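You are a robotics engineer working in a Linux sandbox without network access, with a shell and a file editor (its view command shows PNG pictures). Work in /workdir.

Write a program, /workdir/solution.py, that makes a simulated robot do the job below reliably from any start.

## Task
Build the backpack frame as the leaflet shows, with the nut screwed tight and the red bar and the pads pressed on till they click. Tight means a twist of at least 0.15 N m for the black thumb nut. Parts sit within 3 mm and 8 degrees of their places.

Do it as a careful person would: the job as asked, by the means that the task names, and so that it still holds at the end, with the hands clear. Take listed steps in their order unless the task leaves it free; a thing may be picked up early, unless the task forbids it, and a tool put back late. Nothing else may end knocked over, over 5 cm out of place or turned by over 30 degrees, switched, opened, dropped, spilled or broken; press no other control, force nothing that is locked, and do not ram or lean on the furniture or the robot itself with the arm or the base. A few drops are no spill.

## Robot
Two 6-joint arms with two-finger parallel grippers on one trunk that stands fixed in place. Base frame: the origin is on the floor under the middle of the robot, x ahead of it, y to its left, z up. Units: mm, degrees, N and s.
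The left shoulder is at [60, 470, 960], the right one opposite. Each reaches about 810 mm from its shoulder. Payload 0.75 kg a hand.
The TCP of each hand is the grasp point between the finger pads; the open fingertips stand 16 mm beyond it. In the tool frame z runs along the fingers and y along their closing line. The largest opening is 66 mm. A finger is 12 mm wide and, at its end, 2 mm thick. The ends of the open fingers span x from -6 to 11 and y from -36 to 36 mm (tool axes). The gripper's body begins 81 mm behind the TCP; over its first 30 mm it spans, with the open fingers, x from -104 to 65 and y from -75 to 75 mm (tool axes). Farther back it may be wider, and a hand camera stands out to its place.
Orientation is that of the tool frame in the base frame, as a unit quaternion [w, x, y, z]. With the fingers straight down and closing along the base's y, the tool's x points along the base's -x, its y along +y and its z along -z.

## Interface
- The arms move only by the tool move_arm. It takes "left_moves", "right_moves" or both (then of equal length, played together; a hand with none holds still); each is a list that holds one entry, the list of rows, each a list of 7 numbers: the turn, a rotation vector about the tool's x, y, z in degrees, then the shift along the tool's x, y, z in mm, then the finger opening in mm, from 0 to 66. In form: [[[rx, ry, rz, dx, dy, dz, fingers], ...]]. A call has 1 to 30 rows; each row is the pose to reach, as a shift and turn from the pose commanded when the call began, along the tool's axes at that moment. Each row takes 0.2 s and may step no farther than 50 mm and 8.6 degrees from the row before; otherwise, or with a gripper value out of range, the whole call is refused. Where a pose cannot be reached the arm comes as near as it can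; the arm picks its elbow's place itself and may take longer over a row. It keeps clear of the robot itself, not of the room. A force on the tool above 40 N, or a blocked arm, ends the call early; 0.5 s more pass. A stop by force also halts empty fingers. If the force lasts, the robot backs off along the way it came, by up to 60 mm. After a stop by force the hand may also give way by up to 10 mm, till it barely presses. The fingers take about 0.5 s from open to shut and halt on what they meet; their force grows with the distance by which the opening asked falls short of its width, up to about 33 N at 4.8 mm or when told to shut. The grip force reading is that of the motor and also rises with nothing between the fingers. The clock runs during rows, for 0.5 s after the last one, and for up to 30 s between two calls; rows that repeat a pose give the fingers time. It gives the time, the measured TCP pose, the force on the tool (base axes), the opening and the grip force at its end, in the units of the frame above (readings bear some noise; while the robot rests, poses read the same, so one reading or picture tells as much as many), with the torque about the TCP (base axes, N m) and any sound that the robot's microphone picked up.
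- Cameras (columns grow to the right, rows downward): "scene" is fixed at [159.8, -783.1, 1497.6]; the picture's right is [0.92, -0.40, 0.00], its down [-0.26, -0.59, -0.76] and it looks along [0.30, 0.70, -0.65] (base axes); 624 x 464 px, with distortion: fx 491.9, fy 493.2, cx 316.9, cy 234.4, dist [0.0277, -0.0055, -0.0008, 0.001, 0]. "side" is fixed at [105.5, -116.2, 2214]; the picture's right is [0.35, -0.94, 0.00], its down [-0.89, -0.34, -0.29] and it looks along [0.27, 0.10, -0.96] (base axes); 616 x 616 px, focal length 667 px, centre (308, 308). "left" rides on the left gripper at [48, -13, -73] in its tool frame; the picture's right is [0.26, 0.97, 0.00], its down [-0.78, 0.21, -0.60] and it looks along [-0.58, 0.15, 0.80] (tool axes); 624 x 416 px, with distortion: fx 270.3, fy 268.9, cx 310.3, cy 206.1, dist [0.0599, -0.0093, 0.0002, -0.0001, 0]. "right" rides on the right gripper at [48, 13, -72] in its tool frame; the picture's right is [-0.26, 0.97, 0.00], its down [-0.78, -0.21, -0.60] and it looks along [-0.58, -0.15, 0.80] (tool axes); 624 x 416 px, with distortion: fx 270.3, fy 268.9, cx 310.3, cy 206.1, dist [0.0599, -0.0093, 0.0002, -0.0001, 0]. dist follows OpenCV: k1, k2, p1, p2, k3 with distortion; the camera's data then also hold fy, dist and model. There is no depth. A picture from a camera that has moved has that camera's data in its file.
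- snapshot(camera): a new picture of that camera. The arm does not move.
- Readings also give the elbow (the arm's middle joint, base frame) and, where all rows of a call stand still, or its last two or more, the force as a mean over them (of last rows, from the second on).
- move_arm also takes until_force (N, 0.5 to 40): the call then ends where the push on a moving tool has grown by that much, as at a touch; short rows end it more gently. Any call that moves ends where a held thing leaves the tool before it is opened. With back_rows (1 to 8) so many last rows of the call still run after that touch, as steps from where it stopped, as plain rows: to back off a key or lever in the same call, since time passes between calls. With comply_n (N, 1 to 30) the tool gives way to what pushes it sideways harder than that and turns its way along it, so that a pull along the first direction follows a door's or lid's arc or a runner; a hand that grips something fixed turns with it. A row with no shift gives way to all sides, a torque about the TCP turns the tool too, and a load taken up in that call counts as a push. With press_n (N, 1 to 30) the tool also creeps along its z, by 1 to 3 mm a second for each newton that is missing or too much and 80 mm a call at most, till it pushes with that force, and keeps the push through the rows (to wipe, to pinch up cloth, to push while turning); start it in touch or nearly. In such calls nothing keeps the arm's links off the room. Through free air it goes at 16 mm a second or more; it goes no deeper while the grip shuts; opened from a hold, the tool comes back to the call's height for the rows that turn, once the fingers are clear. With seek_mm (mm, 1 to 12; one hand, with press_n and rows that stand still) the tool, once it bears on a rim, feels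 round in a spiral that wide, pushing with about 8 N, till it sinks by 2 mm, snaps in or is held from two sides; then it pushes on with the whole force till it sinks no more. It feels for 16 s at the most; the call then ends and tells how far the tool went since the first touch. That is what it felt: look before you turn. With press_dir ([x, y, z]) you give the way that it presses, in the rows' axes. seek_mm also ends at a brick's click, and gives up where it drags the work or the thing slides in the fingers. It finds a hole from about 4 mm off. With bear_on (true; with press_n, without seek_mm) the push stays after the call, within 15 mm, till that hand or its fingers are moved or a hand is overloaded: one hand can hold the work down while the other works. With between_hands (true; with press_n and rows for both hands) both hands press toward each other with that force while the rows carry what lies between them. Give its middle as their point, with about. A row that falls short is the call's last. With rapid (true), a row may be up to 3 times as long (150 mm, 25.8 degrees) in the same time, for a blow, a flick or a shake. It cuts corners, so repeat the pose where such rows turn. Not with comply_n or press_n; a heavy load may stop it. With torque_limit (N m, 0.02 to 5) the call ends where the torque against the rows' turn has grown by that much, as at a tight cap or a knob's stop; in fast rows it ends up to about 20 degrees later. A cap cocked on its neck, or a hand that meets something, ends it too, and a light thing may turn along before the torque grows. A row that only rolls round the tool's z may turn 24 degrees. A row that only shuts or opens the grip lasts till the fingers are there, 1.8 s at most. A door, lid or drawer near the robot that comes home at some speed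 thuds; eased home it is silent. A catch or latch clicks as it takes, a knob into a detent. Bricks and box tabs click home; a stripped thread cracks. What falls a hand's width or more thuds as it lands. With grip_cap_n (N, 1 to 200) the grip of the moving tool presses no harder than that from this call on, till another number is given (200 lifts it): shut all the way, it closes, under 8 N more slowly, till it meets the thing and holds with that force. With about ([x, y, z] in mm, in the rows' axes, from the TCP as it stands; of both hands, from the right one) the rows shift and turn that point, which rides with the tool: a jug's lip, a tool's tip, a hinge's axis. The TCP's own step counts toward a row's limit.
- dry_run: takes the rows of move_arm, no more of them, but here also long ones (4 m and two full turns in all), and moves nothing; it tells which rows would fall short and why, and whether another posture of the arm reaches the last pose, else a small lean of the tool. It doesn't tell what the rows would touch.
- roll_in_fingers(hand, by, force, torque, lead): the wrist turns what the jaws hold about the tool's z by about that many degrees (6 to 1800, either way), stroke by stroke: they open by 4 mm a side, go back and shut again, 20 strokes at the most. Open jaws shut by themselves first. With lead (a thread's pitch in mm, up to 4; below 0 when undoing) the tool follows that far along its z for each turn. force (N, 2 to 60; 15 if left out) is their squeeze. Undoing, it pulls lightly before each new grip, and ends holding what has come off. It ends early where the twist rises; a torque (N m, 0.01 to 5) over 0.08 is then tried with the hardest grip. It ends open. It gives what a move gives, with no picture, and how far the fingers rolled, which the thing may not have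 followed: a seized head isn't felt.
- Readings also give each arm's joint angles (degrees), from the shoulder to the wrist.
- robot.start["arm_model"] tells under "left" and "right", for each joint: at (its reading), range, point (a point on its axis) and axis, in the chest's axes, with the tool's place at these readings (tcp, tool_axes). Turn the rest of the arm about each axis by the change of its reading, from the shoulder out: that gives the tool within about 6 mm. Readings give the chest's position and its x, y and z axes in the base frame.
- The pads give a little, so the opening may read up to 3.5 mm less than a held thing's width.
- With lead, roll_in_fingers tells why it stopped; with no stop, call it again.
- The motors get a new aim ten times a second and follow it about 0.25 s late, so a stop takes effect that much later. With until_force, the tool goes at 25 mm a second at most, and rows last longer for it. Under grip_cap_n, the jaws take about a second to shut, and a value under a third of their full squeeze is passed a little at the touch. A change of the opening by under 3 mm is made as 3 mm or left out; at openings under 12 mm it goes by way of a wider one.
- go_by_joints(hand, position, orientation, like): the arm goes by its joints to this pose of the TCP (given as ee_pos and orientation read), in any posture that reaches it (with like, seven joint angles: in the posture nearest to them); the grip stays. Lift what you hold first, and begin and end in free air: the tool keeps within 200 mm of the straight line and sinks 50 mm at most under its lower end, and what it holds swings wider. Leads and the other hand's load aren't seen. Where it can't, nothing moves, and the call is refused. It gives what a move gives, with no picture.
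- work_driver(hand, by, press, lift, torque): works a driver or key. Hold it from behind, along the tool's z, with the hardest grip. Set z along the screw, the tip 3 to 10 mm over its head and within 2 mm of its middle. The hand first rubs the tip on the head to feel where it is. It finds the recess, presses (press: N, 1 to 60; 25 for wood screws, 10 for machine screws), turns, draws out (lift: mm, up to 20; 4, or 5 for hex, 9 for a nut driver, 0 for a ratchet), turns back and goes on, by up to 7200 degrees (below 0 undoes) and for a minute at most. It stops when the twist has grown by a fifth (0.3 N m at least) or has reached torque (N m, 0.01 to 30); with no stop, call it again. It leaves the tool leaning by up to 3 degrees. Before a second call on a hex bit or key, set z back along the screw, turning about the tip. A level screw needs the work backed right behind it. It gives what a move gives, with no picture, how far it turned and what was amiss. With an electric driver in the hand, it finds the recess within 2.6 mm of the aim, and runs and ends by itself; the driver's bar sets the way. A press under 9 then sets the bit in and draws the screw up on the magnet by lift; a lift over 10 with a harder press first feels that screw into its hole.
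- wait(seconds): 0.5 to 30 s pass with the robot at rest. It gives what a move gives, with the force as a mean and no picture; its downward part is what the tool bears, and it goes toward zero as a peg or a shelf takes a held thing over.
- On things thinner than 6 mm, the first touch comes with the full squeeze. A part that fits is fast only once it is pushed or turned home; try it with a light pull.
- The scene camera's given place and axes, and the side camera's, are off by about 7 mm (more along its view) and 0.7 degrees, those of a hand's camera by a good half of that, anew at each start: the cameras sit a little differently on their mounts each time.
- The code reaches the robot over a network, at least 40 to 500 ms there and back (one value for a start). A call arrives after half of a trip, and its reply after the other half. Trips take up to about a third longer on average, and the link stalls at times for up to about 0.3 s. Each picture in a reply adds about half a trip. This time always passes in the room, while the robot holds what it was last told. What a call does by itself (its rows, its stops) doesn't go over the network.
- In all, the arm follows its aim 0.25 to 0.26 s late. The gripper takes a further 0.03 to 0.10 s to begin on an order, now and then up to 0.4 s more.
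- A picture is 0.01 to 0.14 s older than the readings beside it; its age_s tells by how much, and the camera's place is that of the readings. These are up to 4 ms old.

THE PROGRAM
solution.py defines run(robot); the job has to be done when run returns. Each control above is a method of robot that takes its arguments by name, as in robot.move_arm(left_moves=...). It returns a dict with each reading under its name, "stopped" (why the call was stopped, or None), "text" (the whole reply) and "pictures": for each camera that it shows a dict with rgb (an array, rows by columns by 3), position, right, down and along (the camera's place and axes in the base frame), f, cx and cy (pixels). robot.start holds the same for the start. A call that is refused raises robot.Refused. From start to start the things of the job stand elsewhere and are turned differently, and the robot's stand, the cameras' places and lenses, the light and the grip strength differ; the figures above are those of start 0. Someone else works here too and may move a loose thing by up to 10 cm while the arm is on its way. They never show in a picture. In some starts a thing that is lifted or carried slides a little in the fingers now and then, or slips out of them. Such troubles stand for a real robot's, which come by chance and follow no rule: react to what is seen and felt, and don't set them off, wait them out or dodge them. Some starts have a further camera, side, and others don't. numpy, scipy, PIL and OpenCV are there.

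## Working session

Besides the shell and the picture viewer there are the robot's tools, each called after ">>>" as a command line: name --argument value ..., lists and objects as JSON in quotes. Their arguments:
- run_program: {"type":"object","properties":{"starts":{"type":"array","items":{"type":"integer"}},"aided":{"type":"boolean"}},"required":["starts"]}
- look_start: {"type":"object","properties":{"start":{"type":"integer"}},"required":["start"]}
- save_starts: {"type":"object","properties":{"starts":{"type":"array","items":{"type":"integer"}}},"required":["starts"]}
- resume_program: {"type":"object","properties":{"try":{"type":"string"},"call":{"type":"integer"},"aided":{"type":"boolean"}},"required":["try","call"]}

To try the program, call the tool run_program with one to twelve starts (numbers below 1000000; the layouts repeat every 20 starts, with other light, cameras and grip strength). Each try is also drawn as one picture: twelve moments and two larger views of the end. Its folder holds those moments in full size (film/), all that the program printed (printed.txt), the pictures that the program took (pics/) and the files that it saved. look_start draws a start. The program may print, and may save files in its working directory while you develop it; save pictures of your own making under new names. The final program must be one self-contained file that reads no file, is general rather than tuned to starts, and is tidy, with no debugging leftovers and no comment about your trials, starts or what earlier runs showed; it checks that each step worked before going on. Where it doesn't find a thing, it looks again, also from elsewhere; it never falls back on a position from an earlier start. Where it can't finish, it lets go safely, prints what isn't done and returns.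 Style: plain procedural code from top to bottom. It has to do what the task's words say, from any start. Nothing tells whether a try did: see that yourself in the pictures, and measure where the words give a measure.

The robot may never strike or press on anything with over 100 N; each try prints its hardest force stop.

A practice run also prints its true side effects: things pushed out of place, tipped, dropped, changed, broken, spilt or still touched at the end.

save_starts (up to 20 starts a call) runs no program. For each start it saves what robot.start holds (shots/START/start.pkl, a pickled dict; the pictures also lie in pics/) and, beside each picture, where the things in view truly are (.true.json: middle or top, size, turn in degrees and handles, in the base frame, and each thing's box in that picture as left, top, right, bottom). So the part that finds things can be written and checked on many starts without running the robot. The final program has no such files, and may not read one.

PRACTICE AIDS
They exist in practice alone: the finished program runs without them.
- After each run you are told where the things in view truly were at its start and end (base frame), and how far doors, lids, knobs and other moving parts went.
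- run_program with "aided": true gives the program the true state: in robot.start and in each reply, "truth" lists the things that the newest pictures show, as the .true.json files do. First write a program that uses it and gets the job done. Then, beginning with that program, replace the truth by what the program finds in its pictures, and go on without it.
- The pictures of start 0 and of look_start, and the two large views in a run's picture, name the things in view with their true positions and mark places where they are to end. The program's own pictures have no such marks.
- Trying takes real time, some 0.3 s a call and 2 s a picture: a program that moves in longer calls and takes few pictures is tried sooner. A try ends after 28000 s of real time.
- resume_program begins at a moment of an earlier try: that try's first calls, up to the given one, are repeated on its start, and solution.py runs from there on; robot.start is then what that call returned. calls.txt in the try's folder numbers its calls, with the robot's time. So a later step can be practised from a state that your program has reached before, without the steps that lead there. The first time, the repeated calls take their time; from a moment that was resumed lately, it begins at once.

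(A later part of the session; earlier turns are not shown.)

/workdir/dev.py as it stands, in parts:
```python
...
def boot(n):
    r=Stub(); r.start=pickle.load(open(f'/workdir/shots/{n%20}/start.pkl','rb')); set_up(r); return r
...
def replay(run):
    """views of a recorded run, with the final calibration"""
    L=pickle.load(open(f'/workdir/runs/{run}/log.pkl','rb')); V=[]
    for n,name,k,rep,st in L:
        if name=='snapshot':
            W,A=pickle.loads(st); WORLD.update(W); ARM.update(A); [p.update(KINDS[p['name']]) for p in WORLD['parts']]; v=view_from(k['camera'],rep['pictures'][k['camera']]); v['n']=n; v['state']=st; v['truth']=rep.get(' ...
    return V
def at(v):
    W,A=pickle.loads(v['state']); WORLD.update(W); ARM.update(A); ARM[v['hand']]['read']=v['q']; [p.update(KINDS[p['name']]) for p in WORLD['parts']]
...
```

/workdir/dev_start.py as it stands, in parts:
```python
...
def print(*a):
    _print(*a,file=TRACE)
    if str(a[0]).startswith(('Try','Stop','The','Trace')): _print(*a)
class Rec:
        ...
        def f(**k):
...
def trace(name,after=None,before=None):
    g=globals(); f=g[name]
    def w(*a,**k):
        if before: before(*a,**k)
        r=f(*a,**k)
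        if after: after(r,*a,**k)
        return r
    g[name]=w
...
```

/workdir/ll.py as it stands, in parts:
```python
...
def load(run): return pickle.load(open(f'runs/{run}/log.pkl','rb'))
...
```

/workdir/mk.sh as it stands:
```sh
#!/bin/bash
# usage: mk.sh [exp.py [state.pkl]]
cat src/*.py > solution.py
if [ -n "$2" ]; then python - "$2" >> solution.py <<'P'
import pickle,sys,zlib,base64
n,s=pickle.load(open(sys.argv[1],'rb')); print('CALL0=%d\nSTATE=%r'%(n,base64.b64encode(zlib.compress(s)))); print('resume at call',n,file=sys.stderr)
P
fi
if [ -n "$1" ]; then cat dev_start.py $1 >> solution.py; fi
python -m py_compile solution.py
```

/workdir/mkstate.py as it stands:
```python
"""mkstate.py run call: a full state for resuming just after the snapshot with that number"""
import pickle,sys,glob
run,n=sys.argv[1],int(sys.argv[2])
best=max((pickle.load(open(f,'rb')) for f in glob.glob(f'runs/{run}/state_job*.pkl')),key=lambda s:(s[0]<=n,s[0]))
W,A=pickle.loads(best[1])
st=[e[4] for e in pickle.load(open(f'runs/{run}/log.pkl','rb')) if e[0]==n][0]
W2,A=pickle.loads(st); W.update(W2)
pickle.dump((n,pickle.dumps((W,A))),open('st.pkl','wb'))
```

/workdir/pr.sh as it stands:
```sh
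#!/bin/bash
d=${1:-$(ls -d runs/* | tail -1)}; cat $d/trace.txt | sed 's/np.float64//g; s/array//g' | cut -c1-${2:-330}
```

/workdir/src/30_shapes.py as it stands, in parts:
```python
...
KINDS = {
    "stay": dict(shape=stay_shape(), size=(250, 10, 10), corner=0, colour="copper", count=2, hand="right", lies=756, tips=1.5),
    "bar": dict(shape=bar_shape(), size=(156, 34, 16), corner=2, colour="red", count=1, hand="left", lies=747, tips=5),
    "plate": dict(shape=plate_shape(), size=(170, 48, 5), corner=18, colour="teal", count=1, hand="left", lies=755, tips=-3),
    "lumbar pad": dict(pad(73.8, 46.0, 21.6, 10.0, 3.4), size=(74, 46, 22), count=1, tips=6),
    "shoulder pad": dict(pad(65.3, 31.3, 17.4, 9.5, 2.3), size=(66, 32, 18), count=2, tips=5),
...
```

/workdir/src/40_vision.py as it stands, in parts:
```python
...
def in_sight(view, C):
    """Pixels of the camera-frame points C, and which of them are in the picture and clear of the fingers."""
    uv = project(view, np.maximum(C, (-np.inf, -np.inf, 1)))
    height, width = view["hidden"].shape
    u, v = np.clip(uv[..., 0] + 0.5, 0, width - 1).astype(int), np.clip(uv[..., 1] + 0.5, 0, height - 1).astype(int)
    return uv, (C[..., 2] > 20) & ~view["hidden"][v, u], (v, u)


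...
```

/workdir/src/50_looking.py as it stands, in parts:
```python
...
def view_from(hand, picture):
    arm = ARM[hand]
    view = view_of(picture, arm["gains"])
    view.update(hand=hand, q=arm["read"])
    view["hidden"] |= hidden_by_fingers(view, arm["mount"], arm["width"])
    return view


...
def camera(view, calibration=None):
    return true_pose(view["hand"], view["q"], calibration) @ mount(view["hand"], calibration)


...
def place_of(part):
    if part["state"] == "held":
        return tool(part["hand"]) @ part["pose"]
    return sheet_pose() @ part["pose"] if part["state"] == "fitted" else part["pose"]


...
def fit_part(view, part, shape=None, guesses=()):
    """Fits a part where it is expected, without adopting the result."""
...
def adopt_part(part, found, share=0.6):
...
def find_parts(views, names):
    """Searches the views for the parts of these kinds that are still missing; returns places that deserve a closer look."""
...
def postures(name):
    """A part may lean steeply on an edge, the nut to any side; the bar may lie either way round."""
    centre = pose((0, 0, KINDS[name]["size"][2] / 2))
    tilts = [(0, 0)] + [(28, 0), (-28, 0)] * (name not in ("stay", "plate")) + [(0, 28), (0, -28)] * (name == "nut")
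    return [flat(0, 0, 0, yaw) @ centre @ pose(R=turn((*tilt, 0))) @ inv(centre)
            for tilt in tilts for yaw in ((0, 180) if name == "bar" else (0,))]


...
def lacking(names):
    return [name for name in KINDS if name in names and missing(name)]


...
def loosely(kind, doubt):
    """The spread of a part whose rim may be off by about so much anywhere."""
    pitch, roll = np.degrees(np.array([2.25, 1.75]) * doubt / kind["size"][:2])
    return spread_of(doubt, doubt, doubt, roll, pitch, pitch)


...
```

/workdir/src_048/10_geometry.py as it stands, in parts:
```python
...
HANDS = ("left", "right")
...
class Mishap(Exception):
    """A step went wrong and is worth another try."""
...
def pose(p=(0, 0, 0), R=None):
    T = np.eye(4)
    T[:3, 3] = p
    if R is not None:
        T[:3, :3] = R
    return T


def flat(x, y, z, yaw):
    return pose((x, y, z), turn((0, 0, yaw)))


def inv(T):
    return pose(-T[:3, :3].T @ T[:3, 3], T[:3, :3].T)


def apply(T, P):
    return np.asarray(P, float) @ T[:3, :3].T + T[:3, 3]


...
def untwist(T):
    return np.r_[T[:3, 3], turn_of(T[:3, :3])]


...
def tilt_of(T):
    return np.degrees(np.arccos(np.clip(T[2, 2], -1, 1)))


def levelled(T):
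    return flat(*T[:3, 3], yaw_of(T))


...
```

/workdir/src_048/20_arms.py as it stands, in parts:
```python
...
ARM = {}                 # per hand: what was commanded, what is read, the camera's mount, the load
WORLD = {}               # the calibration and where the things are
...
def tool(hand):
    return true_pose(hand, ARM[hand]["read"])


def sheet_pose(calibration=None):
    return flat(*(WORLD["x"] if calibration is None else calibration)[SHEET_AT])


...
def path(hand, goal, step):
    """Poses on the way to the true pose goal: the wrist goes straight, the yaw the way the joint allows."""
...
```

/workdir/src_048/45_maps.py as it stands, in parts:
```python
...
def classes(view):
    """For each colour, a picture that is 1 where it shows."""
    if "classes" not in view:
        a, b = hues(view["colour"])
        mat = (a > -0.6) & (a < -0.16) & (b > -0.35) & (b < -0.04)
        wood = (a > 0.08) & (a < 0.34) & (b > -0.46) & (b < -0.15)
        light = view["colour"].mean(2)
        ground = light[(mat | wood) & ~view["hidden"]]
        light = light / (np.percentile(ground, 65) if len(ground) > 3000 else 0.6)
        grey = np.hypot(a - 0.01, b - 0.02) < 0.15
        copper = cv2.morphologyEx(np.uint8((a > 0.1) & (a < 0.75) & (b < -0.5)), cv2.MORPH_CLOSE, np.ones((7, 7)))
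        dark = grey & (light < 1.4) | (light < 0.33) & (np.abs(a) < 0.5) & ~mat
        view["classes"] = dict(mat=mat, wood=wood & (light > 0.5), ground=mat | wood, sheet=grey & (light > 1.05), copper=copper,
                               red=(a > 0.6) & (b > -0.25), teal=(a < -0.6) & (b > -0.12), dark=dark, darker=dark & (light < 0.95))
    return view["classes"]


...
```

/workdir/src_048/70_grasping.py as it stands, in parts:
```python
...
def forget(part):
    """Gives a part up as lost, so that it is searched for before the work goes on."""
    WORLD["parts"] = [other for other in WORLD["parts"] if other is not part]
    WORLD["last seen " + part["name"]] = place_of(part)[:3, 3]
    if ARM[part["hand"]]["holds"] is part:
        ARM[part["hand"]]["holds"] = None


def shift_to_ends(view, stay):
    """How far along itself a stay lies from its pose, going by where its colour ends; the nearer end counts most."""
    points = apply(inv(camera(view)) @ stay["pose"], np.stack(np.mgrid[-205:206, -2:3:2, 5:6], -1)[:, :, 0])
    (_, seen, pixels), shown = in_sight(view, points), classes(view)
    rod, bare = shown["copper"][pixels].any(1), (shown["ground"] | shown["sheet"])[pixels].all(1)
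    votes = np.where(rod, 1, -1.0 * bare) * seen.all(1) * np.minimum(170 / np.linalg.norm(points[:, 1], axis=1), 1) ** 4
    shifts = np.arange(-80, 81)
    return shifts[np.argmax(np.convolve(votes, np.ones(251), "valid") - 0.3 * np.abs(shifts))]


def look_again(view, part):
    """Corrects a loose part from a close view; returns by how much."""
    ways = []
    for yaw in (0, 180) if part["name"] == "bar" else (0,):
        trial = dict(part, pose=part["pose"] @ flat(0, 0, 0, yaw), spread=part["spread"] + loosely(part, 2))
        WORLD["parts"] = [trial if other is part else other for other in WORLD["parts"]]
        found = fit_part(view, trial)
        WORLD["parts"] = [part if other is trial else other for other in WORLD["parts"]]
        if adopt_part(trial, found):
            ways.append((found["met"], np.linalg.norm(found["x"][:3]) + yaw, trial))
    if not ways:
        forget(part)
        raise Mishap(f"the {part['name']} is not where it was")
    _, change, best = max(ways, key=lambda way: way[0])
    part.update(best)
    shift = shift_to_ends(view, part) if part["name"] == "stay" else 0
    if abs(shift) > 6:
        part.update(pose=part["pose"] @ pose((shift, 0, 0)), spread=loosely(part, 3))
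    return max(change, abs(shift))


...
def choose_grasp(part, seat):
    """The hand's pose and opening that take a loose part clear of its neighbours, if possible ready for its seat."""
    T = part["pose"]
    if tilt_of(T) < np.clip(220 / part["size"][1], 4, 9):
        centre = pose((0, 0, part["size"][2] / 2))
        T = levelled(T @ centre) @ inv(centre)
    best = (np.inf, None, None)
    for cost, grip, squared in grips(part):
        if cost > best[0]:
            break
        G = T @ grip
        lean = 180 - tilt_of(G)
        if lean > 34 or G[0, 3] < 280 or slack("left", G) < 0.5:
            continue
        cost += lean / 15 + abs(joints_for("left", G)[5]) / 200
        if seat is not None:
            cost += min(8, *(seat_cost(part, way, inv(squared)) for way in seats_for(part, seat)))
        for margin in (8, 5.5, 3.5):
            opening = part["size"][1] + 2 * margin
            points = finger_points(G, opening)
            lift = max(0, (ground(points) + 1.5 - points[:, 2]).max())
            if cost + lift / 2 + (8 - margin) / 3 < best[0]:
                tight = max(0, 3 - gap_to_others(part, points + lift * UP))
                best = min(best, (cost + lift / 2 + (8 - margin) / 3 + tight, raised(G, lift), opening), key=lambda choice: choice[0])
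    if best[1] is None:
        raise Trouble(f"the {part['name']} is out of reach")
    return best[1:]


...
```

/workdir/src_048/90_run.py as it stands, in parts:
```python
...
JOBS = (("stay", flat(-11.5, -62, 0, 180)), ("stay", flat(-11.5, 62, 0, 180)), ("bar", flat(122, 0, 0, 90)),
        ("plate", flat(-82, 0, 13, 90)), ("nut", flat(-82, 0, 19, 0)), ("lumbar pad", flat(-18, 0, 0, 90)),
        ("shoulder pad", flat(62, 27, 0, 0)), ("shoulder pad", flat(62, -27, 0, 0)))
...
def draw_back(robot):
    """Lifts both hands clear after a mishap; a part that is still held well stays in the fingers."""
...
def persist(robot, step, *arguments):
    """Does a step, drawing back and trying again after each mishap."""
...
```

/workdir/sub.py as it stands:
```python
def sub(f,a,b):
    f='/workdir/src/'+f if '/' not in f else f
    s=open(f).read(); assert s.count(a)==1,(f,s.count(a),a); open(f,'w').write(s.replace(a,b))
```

View /workdir/v/a.png

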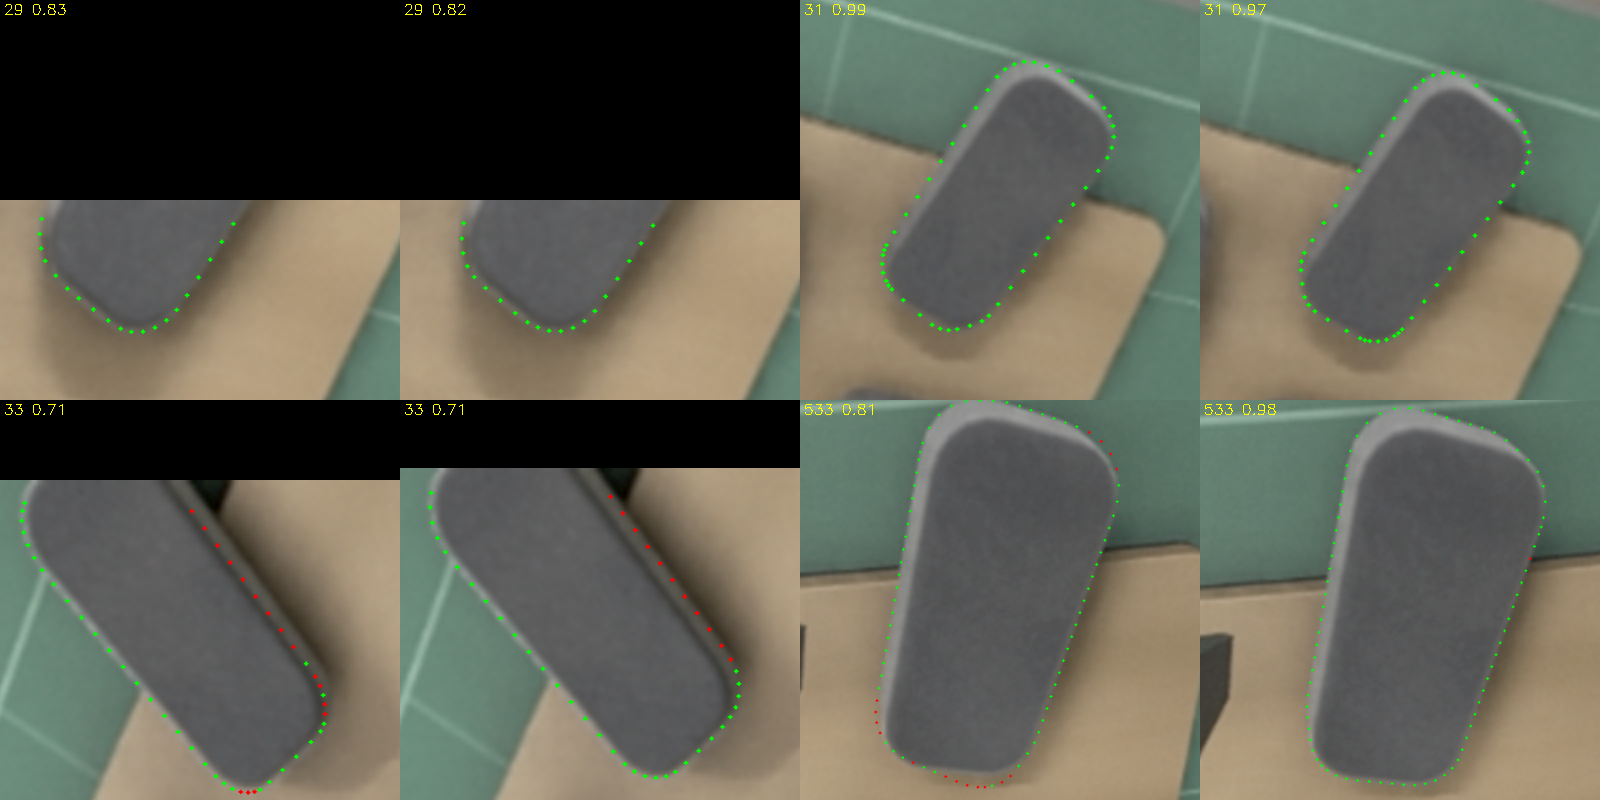

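```bash
cd /workdir && mkdir -p sa && cat > t12a.py <<'E'
exec(open('dev.py').read())
import os,re
N=0
for d in sorted(glob.glob('runs/0[234]*')):
    run=d[5:]
    if run[:3]<'028' or not os.path.exists(d+'/log.pkl'): continue
    tr=open(d+'/trace.txt').read()
    ev={int(m[1]):m[2] for m in re.finditer(r'^\s+(\d+) again (bar|plate|nut|lumbar pad|shoulder pad)',tr,re.M)}
    L=pickle.load(open(d+'/log.pkl','rb'))
    seq=[dict(n=n,name=ev[n],cam=k['camera'],pic=rep['pictures'][k['camera']],st=st,truth=rep.get('truth') or []) for n,name,k,rep,st in L if n in ev]
    if seq: pickle.dump(seq,open(f'sa/{run}.pkl','wb')); N+=len(seq)
print(N)
E
python t12a.py
cat > t12.py <<'E'
exec(open('dev.py').read())
from multiprocessing import Pool
TN={'bar':'top bar','plate':'hip plate','nut':'thumb nut','lumbar pad':'lumbar','shoulder pad':'shoulder'}
def mk(e):
    W,A=pickle.loads(e['st']); WORLD.update(W); ARM.update(A); [p.update(KINDS[p['name']]) for p in WORLD['parts']]
    return view_from(e['cam'],e['pic'])
def one(f):
    out=[]
    for e in pickle.load(open(f,'rb')):
        v=mk(e); ps=[p for p in WORLD['parts'] if p['name']==e['name'] and p['state']=='loose']
        p=min(ps,key=lambda p:np.linalg.norm((p['pose']-tool('left'))[:2,3]))
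        t=min((t for t in e['truth'] if TN[e['name']] in t['name']),key=lambda t:np.linalg.norm(t['centre'][:2]-p['pose'][:2,3]),default=None)
        if not t: continue
        T0,S0=p['pose'].copy(),p['spread']+loosely(p,2); c=pose((0,0,p['size'][2]/2)); row=[]
        for T in [T0]+[levelled(T0@c)@inv(c)@x for x in postures(p['name'])]:
            p.update(pose=T,spread=S0); g=fit_part(v,p)
            if adopt_part(p,g): row.append((g['share'],g['met'],tilt_of(p['pose']),g['surprise']))
            else: row.append((0,0,0,0))
        out.append((f[3:-4],e['n'],e['name'],t['tilt'],tilt_of(T0),row))
    return out
boot(0)
with Pool(2) as P: R=sum(P.map(one,sorted(glob.glob('sa/*.pkl'))),[])
pickle.dump(R,open('post.pkl','wb')); print(len(R))
E
time OMP_NUM_THREADS=1 python t12.py
cat > t12b.py <<'E'
import pickle,numpy as np
R=pickle.load(open('post.pkl','rb'))
for r in R:
    run,n,name,tt,t0,row=r; tt=min(tt,180-tt)
    row=np.array(row)
    fl=row[(row[:,2]<12)&(row[:,0]>0)]; ti=row[row[:,2]>=12]
    bf=fl[fl[:,0].argmax()] if len(fl) else np.zeros(4); bt=ti[ti[:,0].argmax()] if len(ti) else np.zeros(4)
    if tt>=8 or bt[0]>bf[0]-0.06 or t0>10: print(run,n,name,'true',r[3],'before %.0f'%t0,'| cur %.2f %.0f t%.0f | flat %.2f %.0f t%.0f | tilted %.2f %.0f t%.0f'%(*row[0][:3],*bf[:3],*bt[:3]))
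E
python t12b.py
```

```text
350
350
028_start20 471 shoulder pad true 20 before 14 | cur 0.93 72 t14 | flat 0.77 60 t7 | tilted 0.97 76 t21
028_start29 396 lumbar pad true 10 before 7 | cur 0.87 86 t11 | flat 0.87 86 t11 | tilted 0.63 63 t28
028_start30 379 shoulder pad true 11 before 8 | cur 0.87 69 t10 | flat 0.91 71 t8 | tilted 0.71 55 t25
028_start32 382 lumbar pad true 11 before 6 | cur 0.90 86 t10 | flat 0.91 88 t9 | tilted 0.72 71 t28
028_start36 509 shoulder pad true 13 before 4 | cur 0.94 72 t11 | flat 0.94 72 t11 | tilted 0.93 71 t17
034_start34 323 plate true 17 before 16 | cur 0.98 172 t16 | flat 0.00 0 t0 | tilted 0.98 172 t16
034_start34 355 nut true 36 before 35 | cur 0.94 50 t35 | flat 0.66 35 t9 | tilted 0.94 50 t35
034_start34 535 lumbar pad true 17 before 5 | cur 0.90 103 t17 | flat 0.83 93 t5 | tilted 0.91 102 t19
034_start34 539 lumbar pad true 17 before 17 | cur 0.94 94 t16 | flat 0.00 0 t0 | tilted 0.94 94 t16
034_start41 187 bar true 35 before 9 | cur 0.74 109 t11 | flat 0.74 109 t11 | tilted 0.79 120 t33
034_start45 257 plate true 8 before 8 | cur 0.99 158 t8 | flat 0.99 159 t8 | tilted 0.00 0 t0
034_start52 375 lumbar pad true 11 before 9 | cur 0.97 90 t11 | flat 0.97 89 t10 | tilted 0.77 70 t27
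035_start61 369 lumbar pad true 15 before 15 | cur 0.98 99 t15 | flat 0.00 0 t0 | tilted 0.99 99 t13
035_start61 371 lumbar pad true 15 before 15 | cur 0.98 104 t14 | flat 0.83 84 t5 | tilted 0.98 104 t14
035_start64 444 lumbar pad true 8 before 7 | cur 1.00 108 t8 | flat 1.00 108 t8 | tilted 0.68 76 t27
035_start64 531 shoulder pad true 9 before 8 | cur 0.98 93 t7 | flat 0.98 93 t7 | tilted 0.81 78 t14
035_start73 434 shoulder pad true 13 before 12 | cur 0.92 71 t11 | flat 0.92 71 t11 | tilted 0.68 52 t37
039_start68 493 shoulder pad true 8 before 6 | cur 0.91 69 t5 | flat 0.92 70 t4 | tilted 0.83 63 t20
039_start69 363 lumbar pad true 10 before 9 | cur 0.88 82 t11 | flat 0.88 82 t11 | tilted 0.66 64 t27
039_start70 441 shoulder pad true 11 before 9 | cur 0.95 88 t10 | flat 0.95 88 t10 | tilted 0.83 75 t23
039_start72 376 lumbar pad true 11 before 4 | cur 0.89 83 t10 | flat 0.93 87 t10 | tilted 0.68 65 t27
039_start74 208 nut true 36 before 35 | cur 0.92 45 t35 | flat 0.67 34 t11 | tilted 0.92 45 t35
039_start74 373 lumbar pad true 17 before 16 | cur 0.96 97 t16 | flat 0.76 77 t4 | tilted 0.96 97 t16
039_start74 375 lumbar pad true 17 before 16 | cur 0.97 99 t16 | flat 0.76 77 t4 | tilted 0.97 99 t16
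039_start75 207 nut true 31 before 30 | cur 0.94 37 t30 | flat 0.00 0 t0 | tilted 0.94 37 t30
039_start75 406 shoulder pad true 0 before 13 | cur 0.84 67 t1 | flat 0.84 67 t1 | tilted 0.63 50 t16
039_start76 139 bar true 0 before 1 | cur 0.90 135 t0 | flat 0.91 136 t0 | tilted 0.86 130 t16
039_start76 442 shoulder pad true 13 before 8 | cur 0.92 71 t10 | flat 0.92 71 t10 | tilted 0.90 70 t13
042_start78 198 nut true 38 before 30 | cur 0.90 36 t36 | flat 0.00 0 t0 | tilted 0.90 36 t36
042_start78 202 nut true 38 before 36 | cur 0.88 35 t37 | flat 0.00 0 t0 | tilted 0.89 35 t36
042_start78 373 lumbar pad true 8 before 8 | cur 0.97 91 t8 | flat 0.97 91 t8 | tilted 0.74 71 t28
042_start78 425 shoulder pad true 0 before 16 | cur 0.89 67 t7 | flat 1.00 75 t1 | tilted 0.72 56 t15
042_start80 424 shoulder pad true 19 before 12 | cur 0.87 67 t15 | flat 0.72 55 t6 | tilted 0.89 68 t20
042_start81 408 lumbar pad true 15 before 9 | cur 0.96 99 t15 | flat 0.00 0 t0 | tilted 0.97 99 t14
042_start84 426 lumbar pad true 8 before 7 | cur 0.92 94 t8 | flat 0.92 94 t8 | tilted 0.65 68 t26
042_start84 508 shoulder pad true 9 before 6 | cur 0.90 74 t8 | flat 0.90 74 t8 | tilted 0.84 71 t36
045_start86 145 bar true 0 before 1 | cur 0.90 143 t1 | flat 0.90 143 t1 | tilted 0.85 138 t15
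045_start89 397 lumbar pad true 10 before 8 | cur 0.89 90 t11 | flat 0.89 90 t11 | tilted 0.00 0 t0
045_start90 393 shoulder pad true 11 before 10 | cur 0.88 77 t10 | flat 0.88 77 t10 | tilted 0.69 57 t25
045_start92 384 lumbar pad true 11 before 3 | cur 0.86 80 t9 | flat 0.86 80 t9 | tilted 0.66 61 t30
045_start93 449 shoulder pad true 13 before 11 | cur 0.89 77 t10 | flat 0.89 77 t10 | tilted 0.74 62 t21
048_start160 476 shoulder pad true 20 before 13 | cur 0.83 65 t12 | flat 0.77 60 t6 | tilted 0.91 72 t22
048_start161 365 lumbar pad true 15 before 10 | cur 0.94 104 t15 | flat 0.00 0 t0 | tilted 0.94 104 t15
048_start94 220 nut true 36 before 36 | cur 0.96 44 t36 | flat 0.00 0 t0 | tilted 0.96 44 t36
048_start94 405 lumbar pad true 17 before 16 | cur 0.99 97 t16 | flat 0.80 80 t6 | tilted 0.99 99 t19
048_start95 323 nut true 31 before 31 | cur 0.75 29 t30 | flat 0.00 0 t0 | tilted 0.75 29 t30
048_start95 533 shoulder pad true 0 before 31 | cur 0.81 62 t30 | flat 0.98 74 t2 | tilted 0.81 62 t29
048_start96 409 shoulder pad true 13 before 8 | cur 0.91 66 t11 | flat 0.91 66 t11 | tilted 0.82 60 t22
real	1m41.716s
user	2m47.083s
sys	0m0.436s
```

```bash
cd /workdir && python - <<'E'
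from sub import sub
sub('70_grasping.py','''    """Corrects a loose part from a close view; returns by how much."""
    ways = []
    for yaw in (0, 180) if part["name"] == "bar" else (0,):
        trial = dict(part, pose=part["pose"] @ flat(0, 0, 0, yaw), spread=part["spread"] + loosely(part, 2))
        WORLD["parts"] = [trial if other is part else other for other in WORLD["parts"]]
        found = fit_part(view, trial)
        WORLD["parts"] = [part if other is trial else other for other in WORLD["parts"]]
        if adopt_part(trial, found):
            ways.append((found["met"], np.linalg.norm(found["x"][:3]) + yaw, trial))
    if not ways:
        forget(part)
        raise Mishap(f"the {part['name']} is not where it was")
    _, change, best = max(ways, key=lambda way: way[0])
    part.update(best)
''','''    """Corrects a loose part from a close view, which may show it in another posture; returns by how much."""
    ways, was, spread = [], part["pose"], part["spread"] + loosely(part, 2)
    for T in [was] + [laid_flat(part) @ posture for posture in postures(part["name"])]:
        part.update(pose=T, spread=spread)
        found = fit_part(view, part)
        if adopt_part(part, found):
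            ways.append((found["share"] + 0.02 * (T is was), part["pose"], part["spread"]))
    if not ways:
        forget(part)
        raise Mishap(f"the {part['name']} is not where it was")
    _, part["pose"], part["spread"] = max(ways, key=lambda way: way[0])
    moved = untwist(inv(was) @ part["pose"])
    change = max(np.linalg.norm(moved[:3]), np.linalg.norm(moved[3:]) / 5)
''')
sub('70_grasping.py','''    T = part["pose"]
    if tilt_of(T) < np.clip(220 / part["size"][1], 4, 9):
        centre = pose((0, 0, part["size"][2] / 2))
        T = levelled(T @ centre) @ inv(centre)
''','''    T = laid_flat(part) if tilt_of(part["pose"]) < np.clip(220 / part["size"][1], 4, 9) else part["pose"]
''')
sub('70_grasping.py','''def shift_to_ends(view, stay):''','''def laid_flat(part):
    centre = pose((0, 0, part["size"][2] / 2))
    return levelled(part["pose"] @ centre) @ inv(centre)


def shift_to_ends(view, stay):''')
sub('45_maps.py','red=(a > 0.6) & (b > -0.25), teal=(a < -0.6) & (b > -0.12),','red=(a > 0.3) & (b > -0.08) | (a > 0.6) & (b > -0.25),\n                               teal=(a < -0.25) & (b > 0.15 * a),')
E
cat t10.py; cat t_drop.py | head -40; ls shots | wc -l
```

```text
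exec(open('dev.py').read()); boot(18)
import os
rows={}
for d in sorted(glob.glob('runs/04[258]_*')+glob.glob('runs/03[59]_*')):
    try: V=replay(d[5:])
    except Exception as e: print(d,e); continue
    for v in V[::2]:
        at(v)
        if len(WORLD['parts'])<7 or v['hand']!='left': continue
        a,b=hues(v['colour']); C=classes(v)
        light = v["colour"].mean(2); g=light[C['ground']&~v['hidden']]; light=light/(np.percentile(g,65) if len(g)>3000 else .6)
        for p in WORLD['parts']:
            if p['state']=='held' or p['name']=='stay': continue
            L,Wd,H=p['size']
            us=np.array([-.3,-.22,.22,.3])*L; vs_=np.array([-.15,.15])*Wd
            if p['name']=='nut': us=np.array([-.33,.33])*L
            P=np.array([(u,w,H) for u in us for w in vs_]); Cc=apply(inv(camera(v))@place_of(p),P)
            uv,seen,px=in_sight(v,Cc)
            if seen.all() and not ARM['left']['holds'] and np.linalg.norm(Cc,axis=1).max()<380:
                rows.setdefault(p['name'],[]).append((np.median(a[px]),np.median(b[px]),np.median(light[px]),C[p['colour']][px].mean(),on_sheet(p),int(d[5:8]),int(d.split('start')[1]),v['n'],C['darker'][px].mean()))
pickle.dump(rows,open('hues.pkl','wb'))
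for k,r in rows.items():
    r=np.array(r); print(k,len(r),'pass',r[:,3].mean()); 
    for j in range(3): print('  ',np.percentile(r[:,j],[0,1,5,25,50,75,95,99,100]))
exec(open('dev.py').read())
np.set_printoptions(precision=1)
_c=confirmed
def confirmed(views,name,T):
    kind = KINDS[name]
    r=_c(views,name,T)
    if VERB: print('     try',T[:3,3],'%.0f'%yaw_of(T),'cov',['%.1f'%coverage(v,kind,T) for v in views], r and ('%.2f'%r['score'],r['pose'][:3,3],'%.0f %.0f'%(yaw_of(r['pose']),tilt_of(r['pose']))))
    return r
VERB=len(sys.argv)>1
for n,nm in ((34,'lumbar pad'),(45,'lumbar pad'),(46,'lumbar pad'),(52,'lumbar pad'),(59,'shoulder pad'),(41,'bar'),(23,'stay')):
    if VERB and str(n) not in sys.argv: continue
    boot(n); V=pickle.load(open('drop_%d.pkl'%n,'rb'))
    for k in (2,6):
        at(V[1]); WORLD['parts']=[p for p in WORLD['parts']]
        t=time.time(); d=find_parts(V[:k],[nm]); p=WORLD['parts'][-1]
        print(n,k,nm,'missing',missing(nm),'%.1fs'%(time.time()-t),'' if missing(nm) else (apply(p['pose'],(0,0,p['size'][2]/2)),'%.0f %.0f %.2f'%(yaw_of(p['pose']),tilt_of(p['pose']),p['score'])),[x[1] for x in d], '|',[(t['centre'],t['yaw'],t['tilt']) for t in V[0]['truth'] if nm.split()[0] in t['name'] and 'board' not in t['name'] and 'barrel' not in t['name']])
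80
```

```bash
cd /workdir && ./pr.sh runs/048_start98 230 | sed -n '/==== plate/,$p' | head -30; ./pr.sh runs/048_start94 230 | sed -n '/==== nut/,$p' | head -24
```

```text
==== plate
checkpoint job3 169 t 311.0
   172 again plate 169 1.00 [ 0.7  0.6  0.7 -0.7 -0.2  0.0] 1.1 [ 575.6  452.4  756.4]/-0.0/0.3 | [580, 450, 758]/-90/0
   176 grip miss [ 1.5 -0.5  0.1] open 64 lean 0 w 46.9 q5 -7
   178 held True 179 0.99 [-0.0 -0.1  0.2 -1.8 -0.2  0.2] X [ 3.0 -0.1 13.0] [-0.1  1.8] w 46.9 | [580, 449, 797]/-90/2
   181 sheet True 95 0.93 [-0.2  0.2 -0.3  0.0 -0.0 -0.0] -> [ 443.7  109.8  743.5 -118.4] [447, 108, 755]/-119/0
   181 held True 173 0.97 [-0.0  0.2 -2.8  1.5  0.2 -0.1] X [  3.0   0.0  15.8] [-0.3  0.4] w 46.9 | [487, 180, 791]/-119/2
      off [ 0.8 -0.1 32.4  1.4  0.2 -0.1]
   186 sheet True 105 0.93 [-0.0 -0.2 -0.5  0.0  0.0 -0.1] -> [ 443.5  110.0  743.4 -118.5] [447, 108, 755]/-119/0
   186 held True 172 0.96 [-0.0 -0.0 -0.0  0.1 -0.0  0.0] X [  3.0   0.0  15.8] [-0.3  0.2] w 46.9 | [487, 180, 779]/-119/0
      off [ 0.4 -0.2 20.1 -0.3 -0.1 -0.1]
   < 187 move_arm ['stopped in row 7 (left hand): the held thing left the tool; the commanded pose is now the measured one'] w 6.6 66.1
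Trying again: the plate slipped out of the fingers
Stopped, as not found: plate. Not done: plate, nut, lumbar pad, shoulder pad, shoulder pad.
==== nut
checkpoint job4 217 t 404.2
   220 again nut 43 0.96 [-0.8  0.8  0.1 -0.4 -0.6 -0.0] 1.1 [ 622.0  217.2  746.6]/-0.2/35.5 | [626, 211, 752]/82/36
   228 grip miss [ 1.6  2.8  0.5] open 41 lean 13 w 25.9 q5 -6
   230 held True 38 1.00 [ 0.7  1.7 -0.0 17.3  1.7  0.0] X [  0.7   1.7  16.8] [-22.0 -17.4] w 25.9 | [627, 212, 799]/81/35
   234 release [-178.5   85.9    5.6]/-5.4/34.2
  laid down nut [ 536.0  182.0  739.7]/-105.0/0.0
Trying again: the nut cannot be fitted as it is held
   239 again nut 37 0.97 [-2.1  4.7  0.8  0.5 -0.1  0.0] 5.2 [ 541.0  182.8  740.5]/-105.0/0.5 | [545, 180, 746]/2/0
   241 again nut 37 0.97 [ 0.1 -0.0  0.1  0.8 -0.1 -0.0] 0.1 [ 540.9  182.7  740.5]/-105.0/1.3 | [545, 180, 746]/2/0
   247 grip miss [ 1.6  0.2  0.3] open 41 lean 0 w 24.2 q5 11
   249 held True 37 0.92 [-0.2  0.0 -1.5  0.4  1.6  0.0] X [  1.2   0.0  20.5] [-0.2 -0.4] w 24.2 | [547, 181, 796]/1/0
   251 sheet True 130 0.91 [-0.0  0.1  0.2 -0.0 -0.0  0.0] -> [423.2  20.2 742.8 -99.3] [426, 19, 755]/-100/0
   251 held True 35 0.88 [ 0.0 -0.0 -0.1 -0.0 -0.2  0.0] X [  1.1   0.0  20.6] [-0.0 -0.4] w 24.2 | [439, 99, 796]/-53/0
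      off [ 0.9 -0.7 28.1  0.6 -0.2  0.1]
   254 sheet True 29 1.00 [-0.1 -0.1  0.1 -0.0  0.0 -0.0] -> [423.2  20.2 742.8 -99.4] [426, 19, 755]/-100/0
   254 held True 29 0.80 [-0.4 -0.1  0.5 -0.4  1.0 -0.0] X [ 1.5 -0.1 20.1] [-1.0  0.0] w 24.2 | [441, 100, 783]/122/0
      off [-0.2 -0.5 14.9  0.2  1.2  0.1]
   264 lowered [ 0.7 -0.4  7.2  0.1  0.6  0.2] F [-2.2  1.6  8.0] q5 -124
   265 sheet True 28 1.00 [-0.6  0.3 -0.2  0.0  0.0 -0.0] -> [423.4  20.6 742.8 -99.4] [426, 20, 755]/-100/0
   265 held True 30 0.92 [-0.1 -0.1 -0.1 -1.1  1.1 -0.0] X [ 1.6 -0.2 20.1] [-2.1  1.1] w 24.2 | [441, 100, 775]/122/0
      off [ -0.1   0.3   7.2  -2.7  -1.4 175.1]
   269 turned False  q5 139 tcp [-81.5  -0.0  45.2]
   273 sheet True 180 0.91 [ 0.2  1.1  0.2 -0.0 -0.0 -0.1] -> [424.5  20.3 742.8 -99.5] [427, 19, 755]/-100/0
```

```bash
cd /workdir && mkdir -p sv && cat > t13a.py <<'E'
exec(open('dev.py').read())
import os,re
for d in sorted(glob.glob('runs/0[234]*')):
    run=d[5:]
    if run[:3] not in ('028','035','039','042','045','048') or not os.path.exists(d+'/log.pkl'): continue
    L=pickle.load(open(d+'/log.pkl','rb'))
    j0=pickle.load(open(d+'/state_job0.pkl','rb'))[0]
    S=[e for e in L if e[0]<=j0]
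    cams=''.join(e[2]['camera'][0] for e in S)
    m=re.match(r'(r+)(l+)(r+)$',cams)
    if not m: print(run,cams); continue
    i=m.start(2)+5
    seq=[dict(n=n,cam=k['camera'],pic=rep['pictures'][k['camera']],st=st,truth=rep.get('truth') or []) for n,name,k,rep,st in S[i:]]
    pickle.dump(seq,open(f'sv/{run}.pkl','wb'))
E
python t13a.py
cat > t13.py <<'E'
exec(open('dev.py').read())
from multiprocessing import Pool
TN={'stay':'frame stay','bar':'top bar','plate':'hip plate','nut':'thumb nut','lumbar pad':'lumbar','shoulder pad':'shoulder'}
def mk(e):
    W,A=pickle.loads(e['st']); WORLD.update(W); ARM.update(A); [p.update(KINDS[p['name']]) for p in WORLD['parts']]
    return view_from(e['cam'],e['pic'])
def one(f):
    seq=pickle.load(open(f,'rb')); out=[]; tr=[t for e in seq for t in e['truth']]
    for hand in HANDS:
        V=[mk(e) for e in seq if e['cam']==hand][:4]
        WORLD['parts']=[]; names=[n for n in KINDS if KINDS[n]['hand']==hand]
        find_parts(V,names)
        if lacking(names): out.append('LACK %s'%lacking(names))
        for p in WORLD['parts']:
            c=apply(p['pose'],(0,0,p['size'][2]/2))
            t=min((t for t in tr if TN[p['name']] in t['name']),key=lambda t:np.linalg.norm(t['centre']-c))
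            d=np.linalg.norm(t['centre']-c); tt=0 if p['name']=='stay' else t['tilt']
            if d>(30 if p['name']=='stay' else 14) or abs(tt-tilt_of(p['pose']))>12 or p['score']<0.7: out.append('%s d%.0f tilt %.0f/%d score %.2f'%(p['name'],d,tilt_of(p['pose']),tt,p['score']))
    return f[3:-4],out
boot(0)
with Pool(2) as P:
    for r,o in P.imap(one,sorted(glob.glob('sv/*.pkl'))):
        if o: print(r,o)
E
time OMP_NUM_THREADS=1 python t13.py
```

```text
028_start23 ['shoulder pad d7 tilt 13/0 score 0.85']
028_start32 ["LACK ['lumbar pad']", 'shoulder pad d7 tilt 5/0 score 0.69']Traceback (most recent call last):
  File "/workdir/t13a.py", line 7, in <module>
    j0=pickle.load(open(d+'/state_job0.pkl','rb'))[0]
                   ~~~~^^^^^^^^^^^^^^^^^^^^^^^^^^
FileNotFoundError: [Errno 2] No such file or directory: 'runs/028_start34/state_job0.pkl'

real	0m56.524s
user	1m36.402s
sys	0m2.361s
```

```bash
cd /workdir && sed -i "s#not os.path.exists(d+'/log.pkl')#not os.path.exists(d+'/state_job0.pkl')#" t13a.py && python t13a.py; ls sv | wc -l; time OMP_NUM_THREADS=1 python t13.py
```

```text
47
028_start23 ['shoulder pad d7 tilt 13/0 score 0.85']
028_start32 ["LACK ['lumbar pad']", 'shoulder pad d7 tilt 5/0 score 0.69']
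039_start72 ['lumbar pad d2 tilt 4/11 score 0.67']
039_start75 ['shoulder pad d2 tilt 13/0 score 0.79', "LACK ['stay']"]
042_start78 ['shoulder pad d6 tilt 16/0 score 0.90']
042_start82 ['stay d39 tilt 0/0 score 0.81']
045_start88 ['plate d14 tilt 0/0 score 0.65']
045_start92 ['lumbar pad d4 tilt 3/11 score 0.65']
048_start160 ["LACK ['stay']"]
048_start95 ['shoulder pad d2 tilt 31/0 score 0.79']
real	6m28.240s
user	12m2.388s
sys	0m6.178s
```

```bash
cd /workdir && cat > t14.py <<'E'
exec(open('dev.py').read()); boot(18)
rows=[];ims=[]
for d in sorted(glob.glob('runs/04[258]_*')+glob.glob('runs/03[459]_*')):
    try: V=replay(d[5:])
    except Exception as e: continue
    got=0
    for v in V[::-1][:14]:
        at(v)
        if v['hand']!='left' or ARM['left']['holds']: continue
        light=v['colour'].mean(2); C=classes(v); g=light[C['ground']&~v['hidden']]; lv=(np.percentile(g,65) if len(g)>3000 else .6)
        S=apply(inv(camera(v))@sheet_pose(),np.stack(np.mgrid[-140:141:10,-80:81:10,0:1],-1).reshape(-1,3)); _,seen,px=in_sight(v,S)
        if seen.sum()<100: continue
        sl=light[px][seen]; ref=np.percentile(sl,75)
        for p in WORLD['parts']:
            if p['state']!='fitted' or 'pad' not in p['name']: continue
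            L,Wd,H=p['size']
            P=np.array([(u,w,H) for u in np.array([-.3,-.15,0,.15,.3])*L for w in np.array([-.25,0,.25])*Wd]); Cc=apply(inv(camera(v))@place_of(p),P)
            uv,s2,px2=in_sight(v,Cc)
            if s2.all(): rows.append((np.median(light[px2])/ref,np.median(light[px2])/lv,ref/lv,np.percentile(sl,45)/ref,int(d.split('start')[1]),v['n']))
r=np.array(rows); print(len(r))
for j in range(4): print(np.percentile(r[:,j],[0,1,5,25,50,75,95,99,100]))
print(r[np.argsort(-r[:,0])[:10]])
E
python t14.py
```

```text
310
[ 0.31  0.38  0.46  0.76  0.95  1.00  1.07  1.27  1.48]
[ 0.47  0.49  0.65  1.00  1.15  1.31  1.56  1.65  1.84]
[ 1.09  1.09  1.11  1.19  1.29  1.39  1.56  1.69  2.01]
[ 0.50  0.55  0.60  0.71  0.75  0.77  0.80  0.81  0.82]
[[   1.48    1.64    1.11    0.64   64.00  531.00]
 [   1.32    1.84    1.40    0.59   76.00  442.00]
 [   1.30    1.57    1.20    0.57   93.00  449.00]
 [   1.28    1.59    1.24    0.61   80.00  424.00]
 [   1.22    1.51    1.24    0.61   80.00  424.00]
 [   1.22    1.70    1.40    0.59   76.00  442.00]
 [   1.17    1.59    1.36    0.50  160.00  476.00]
 [   1.14    1.40    1.23    0.63   83.00  423.00]
 [   1.10    1.64    1.50    0.55   73.00  434.00]
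 [   1.09    1.22    1.12    0.62   85.00  480.00]]
```

```bash
cd /workdir && python mkstate.py 048_start98 186 && python - <<'E'
import pickle
n,s=pickle.load(open('st.pkl','rb')); pickle.dump((187,s),open('st.pkl','wb'))
E
cat > exp.py <<'E'
def main(R):
    ARM['left'].update(lost=True,opening=0.0); draw_back(R)
    persist(R,fit_next,JOBS[3:])
E
./mk.sh exp.py st.pkl; sed -n 186,190p runs/048_start98/calls.txt | cut -c1-150
```

```text
186 339.9 s snapshot
187 342.4 s move_arm
188 343.2 s go_by_joints
189 344.4 s move_arm
190 346.3 s move_armresume at call 187
```

>>> resume_program --try "048_start98" --call 187 --aided true

```text
start 98: the program ran to its end; ended at 386 s after 31 calls; force stops 0; side effects: none; picture: runs/049_start98/film.png
truly, at the start (base frame, mm): frame stay middle [491.0, -273.0, 761.0], turned 106.0 degrees; frame stay middle [507.0, -331.0, 761.0], turned 106.0 degrees; teal hip plate middle [580.0, 450.0, 758.0], turned -90.0 degrees; red top bar middle [585.0, 365.0, 756.0], turned -90.0 degrees; black thumb nut middle [471.0, 309.0, 752.0], turned 166.0 degrees; shoulder pad middle [448.0, 453.0, 757.0], turned -90.0 degrees; shoulder pad middle [385.0, 453.0, 757.0], turned -90.0 degrees; lumbar pad middle [382.0, 297.0, 756.0], turned 171.0 degrees; backpack frame sheet middle [520.0, 130.0, 755.0], turned -90.0 degrees; pad board middle [520.0, 405.0, 748.0], turned -90.0 degrees; stay board middle [499.0, -303.0, 750.0], turned -74.0 degrees
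truly, at the end (base frame, mm): frame stay middle [398.0, 146.0, 749.0], turned 152.0 degrees; frame stay middle [507.0, 87.0, 749.0], turned 152.0 degrees; teal hip plate middle [487.0, 181.0, 759.0], turned -118.0 degrees; red top bar middle [390.0, 1.0, 752.0], turned -118.0 degrees; black thumb nut middle [471.0, 309.0, 752.0], turned 166.0 degrees; shoulder pad middle [448.0, 453.0, 757.0], turned -90.0 degrees; shoulder pad middle [385.0, 453.0, 757.0], turned -90.0 degrees; lumbar pad middle [382.0, 297.0, 756.0], turned 171.0 degrees; backpack frame sheet middle [448.0, 108.0, 755.0], turned -118.0 degrees; stay board middle [499.0, -303.0, 750.0], turned -74.0 degrees; pad board middle [520.0, 405.0, 748.0], turned -90.0 degrees; leaflet middle [821.0, 14.0, 873.0], turned -94.0 degrees; teal cord lock barrel middle [660.0, -595.0, 764.0], turned -90.0 degrees; red cord lock barrel middle [720.0, -595.0, 764.0], turned -90.0 degrees; barrel block middle [720.0, -595.0, 746.0], turned -90.0 degrees
```

```bash
cd /workdir && ./pr.sh runs/049_start98 230; ./mk.sh none.py
```

```text
==== plate
checkpoint job3 190 t 346.3
  survey left 2 
     plate [ 482.5  180.1  761.0]/149.1/13.2 0.98
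   197 again plate 163 0.99 [  0.5  -0.6  -0.5 -13.1  -0.3  -0.1] 0.7 [ 482.1  180.4  760.4]/149.0/13.6 | [486, 178, 763]/-121/13
   200 grip miss [ 0.8  1.7  0.2] open 64 lean 14 w 46.9 q5 -21
   202 held True 180 0.98 [-0.1 -0.0 -0.2  0.6  0.1  0.2] X [  2.4   0.0  11.2] [ 0.3  0.6] w 46.9 | [486, 178, 799]/-121/13
   205 sheet True 91 0.87 [-0.5  0.4 -0.3  0.0  0.0  0.1] -> [ 444.0  110.1  743.5 -118.4] [448, 108, 755]/-118/0
   205 held True 178 0.97 [-0.0  0.0 -0.1 -0.0  0.0  0.0] X [  2.4   0.0  11.3] [ 0.3  0.6] w 46.9 | [486, 180, 792]/-119/0
      off [ 0.8  1.4 33.6  0.3 -0.3 -0.4]
   207 sheet True 104 0.91 [ 0.1  0.1 -0.3  0.0  0.0  0.0] -> [ 444.0  110.0  743.4 -118.3] [448, 108, 755]/-118/0
   207 held True 178 0.97 [ 0.0  0.0  0.0  0.0 -0.0  0.0] X [  2.4   0.0  11.3] [ 0.3  0.6] w 46.9 | [487, 180, 778]/-118/0
      off [ 0.1  0.3 19.5  0.3 -0.2  0.0]
   211 sheet True 111 0.92 [-0.1  0.1 -0.1  0.0  0.0  0.0] -> [ 444.0  110.1  743.4 -118.3] [448, 108, 755]/-118/0
   211 held True 183 1.00 [ 0.0 -0.0  0.0  0.1 -0.0  0.0] X [  2.4   0.0  11.3] [ 0.3  0.8] w 46.9 | [488, 180, 769]/-118/1
      off [-0.7 -0.5  9.7  0.1  0.4 -0.1]
   214 lowered [-0.1 -0.6  0.7 -0.2  0.3  0.0] F [-1.6  1.6  8.1] q5 -12
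   214 release [-82.6   0.1  13.7]/-90.0/0.4
   218 sheet True 141 0.96 [ 0.0  0.0 -0.2  0.0  0.0 -0.1] -> [ 444.1  110.1  743.4 -118.4] [448, 108, 755]/-118/0
   218 seated 139 1.00 [ 0.1  0.3  0.5 -0.7 -0.7  0.1] [ 0.1 -0.3  1.1 -0.9 -0.4  0.1] | [487, 181, 759]/-118/0
```

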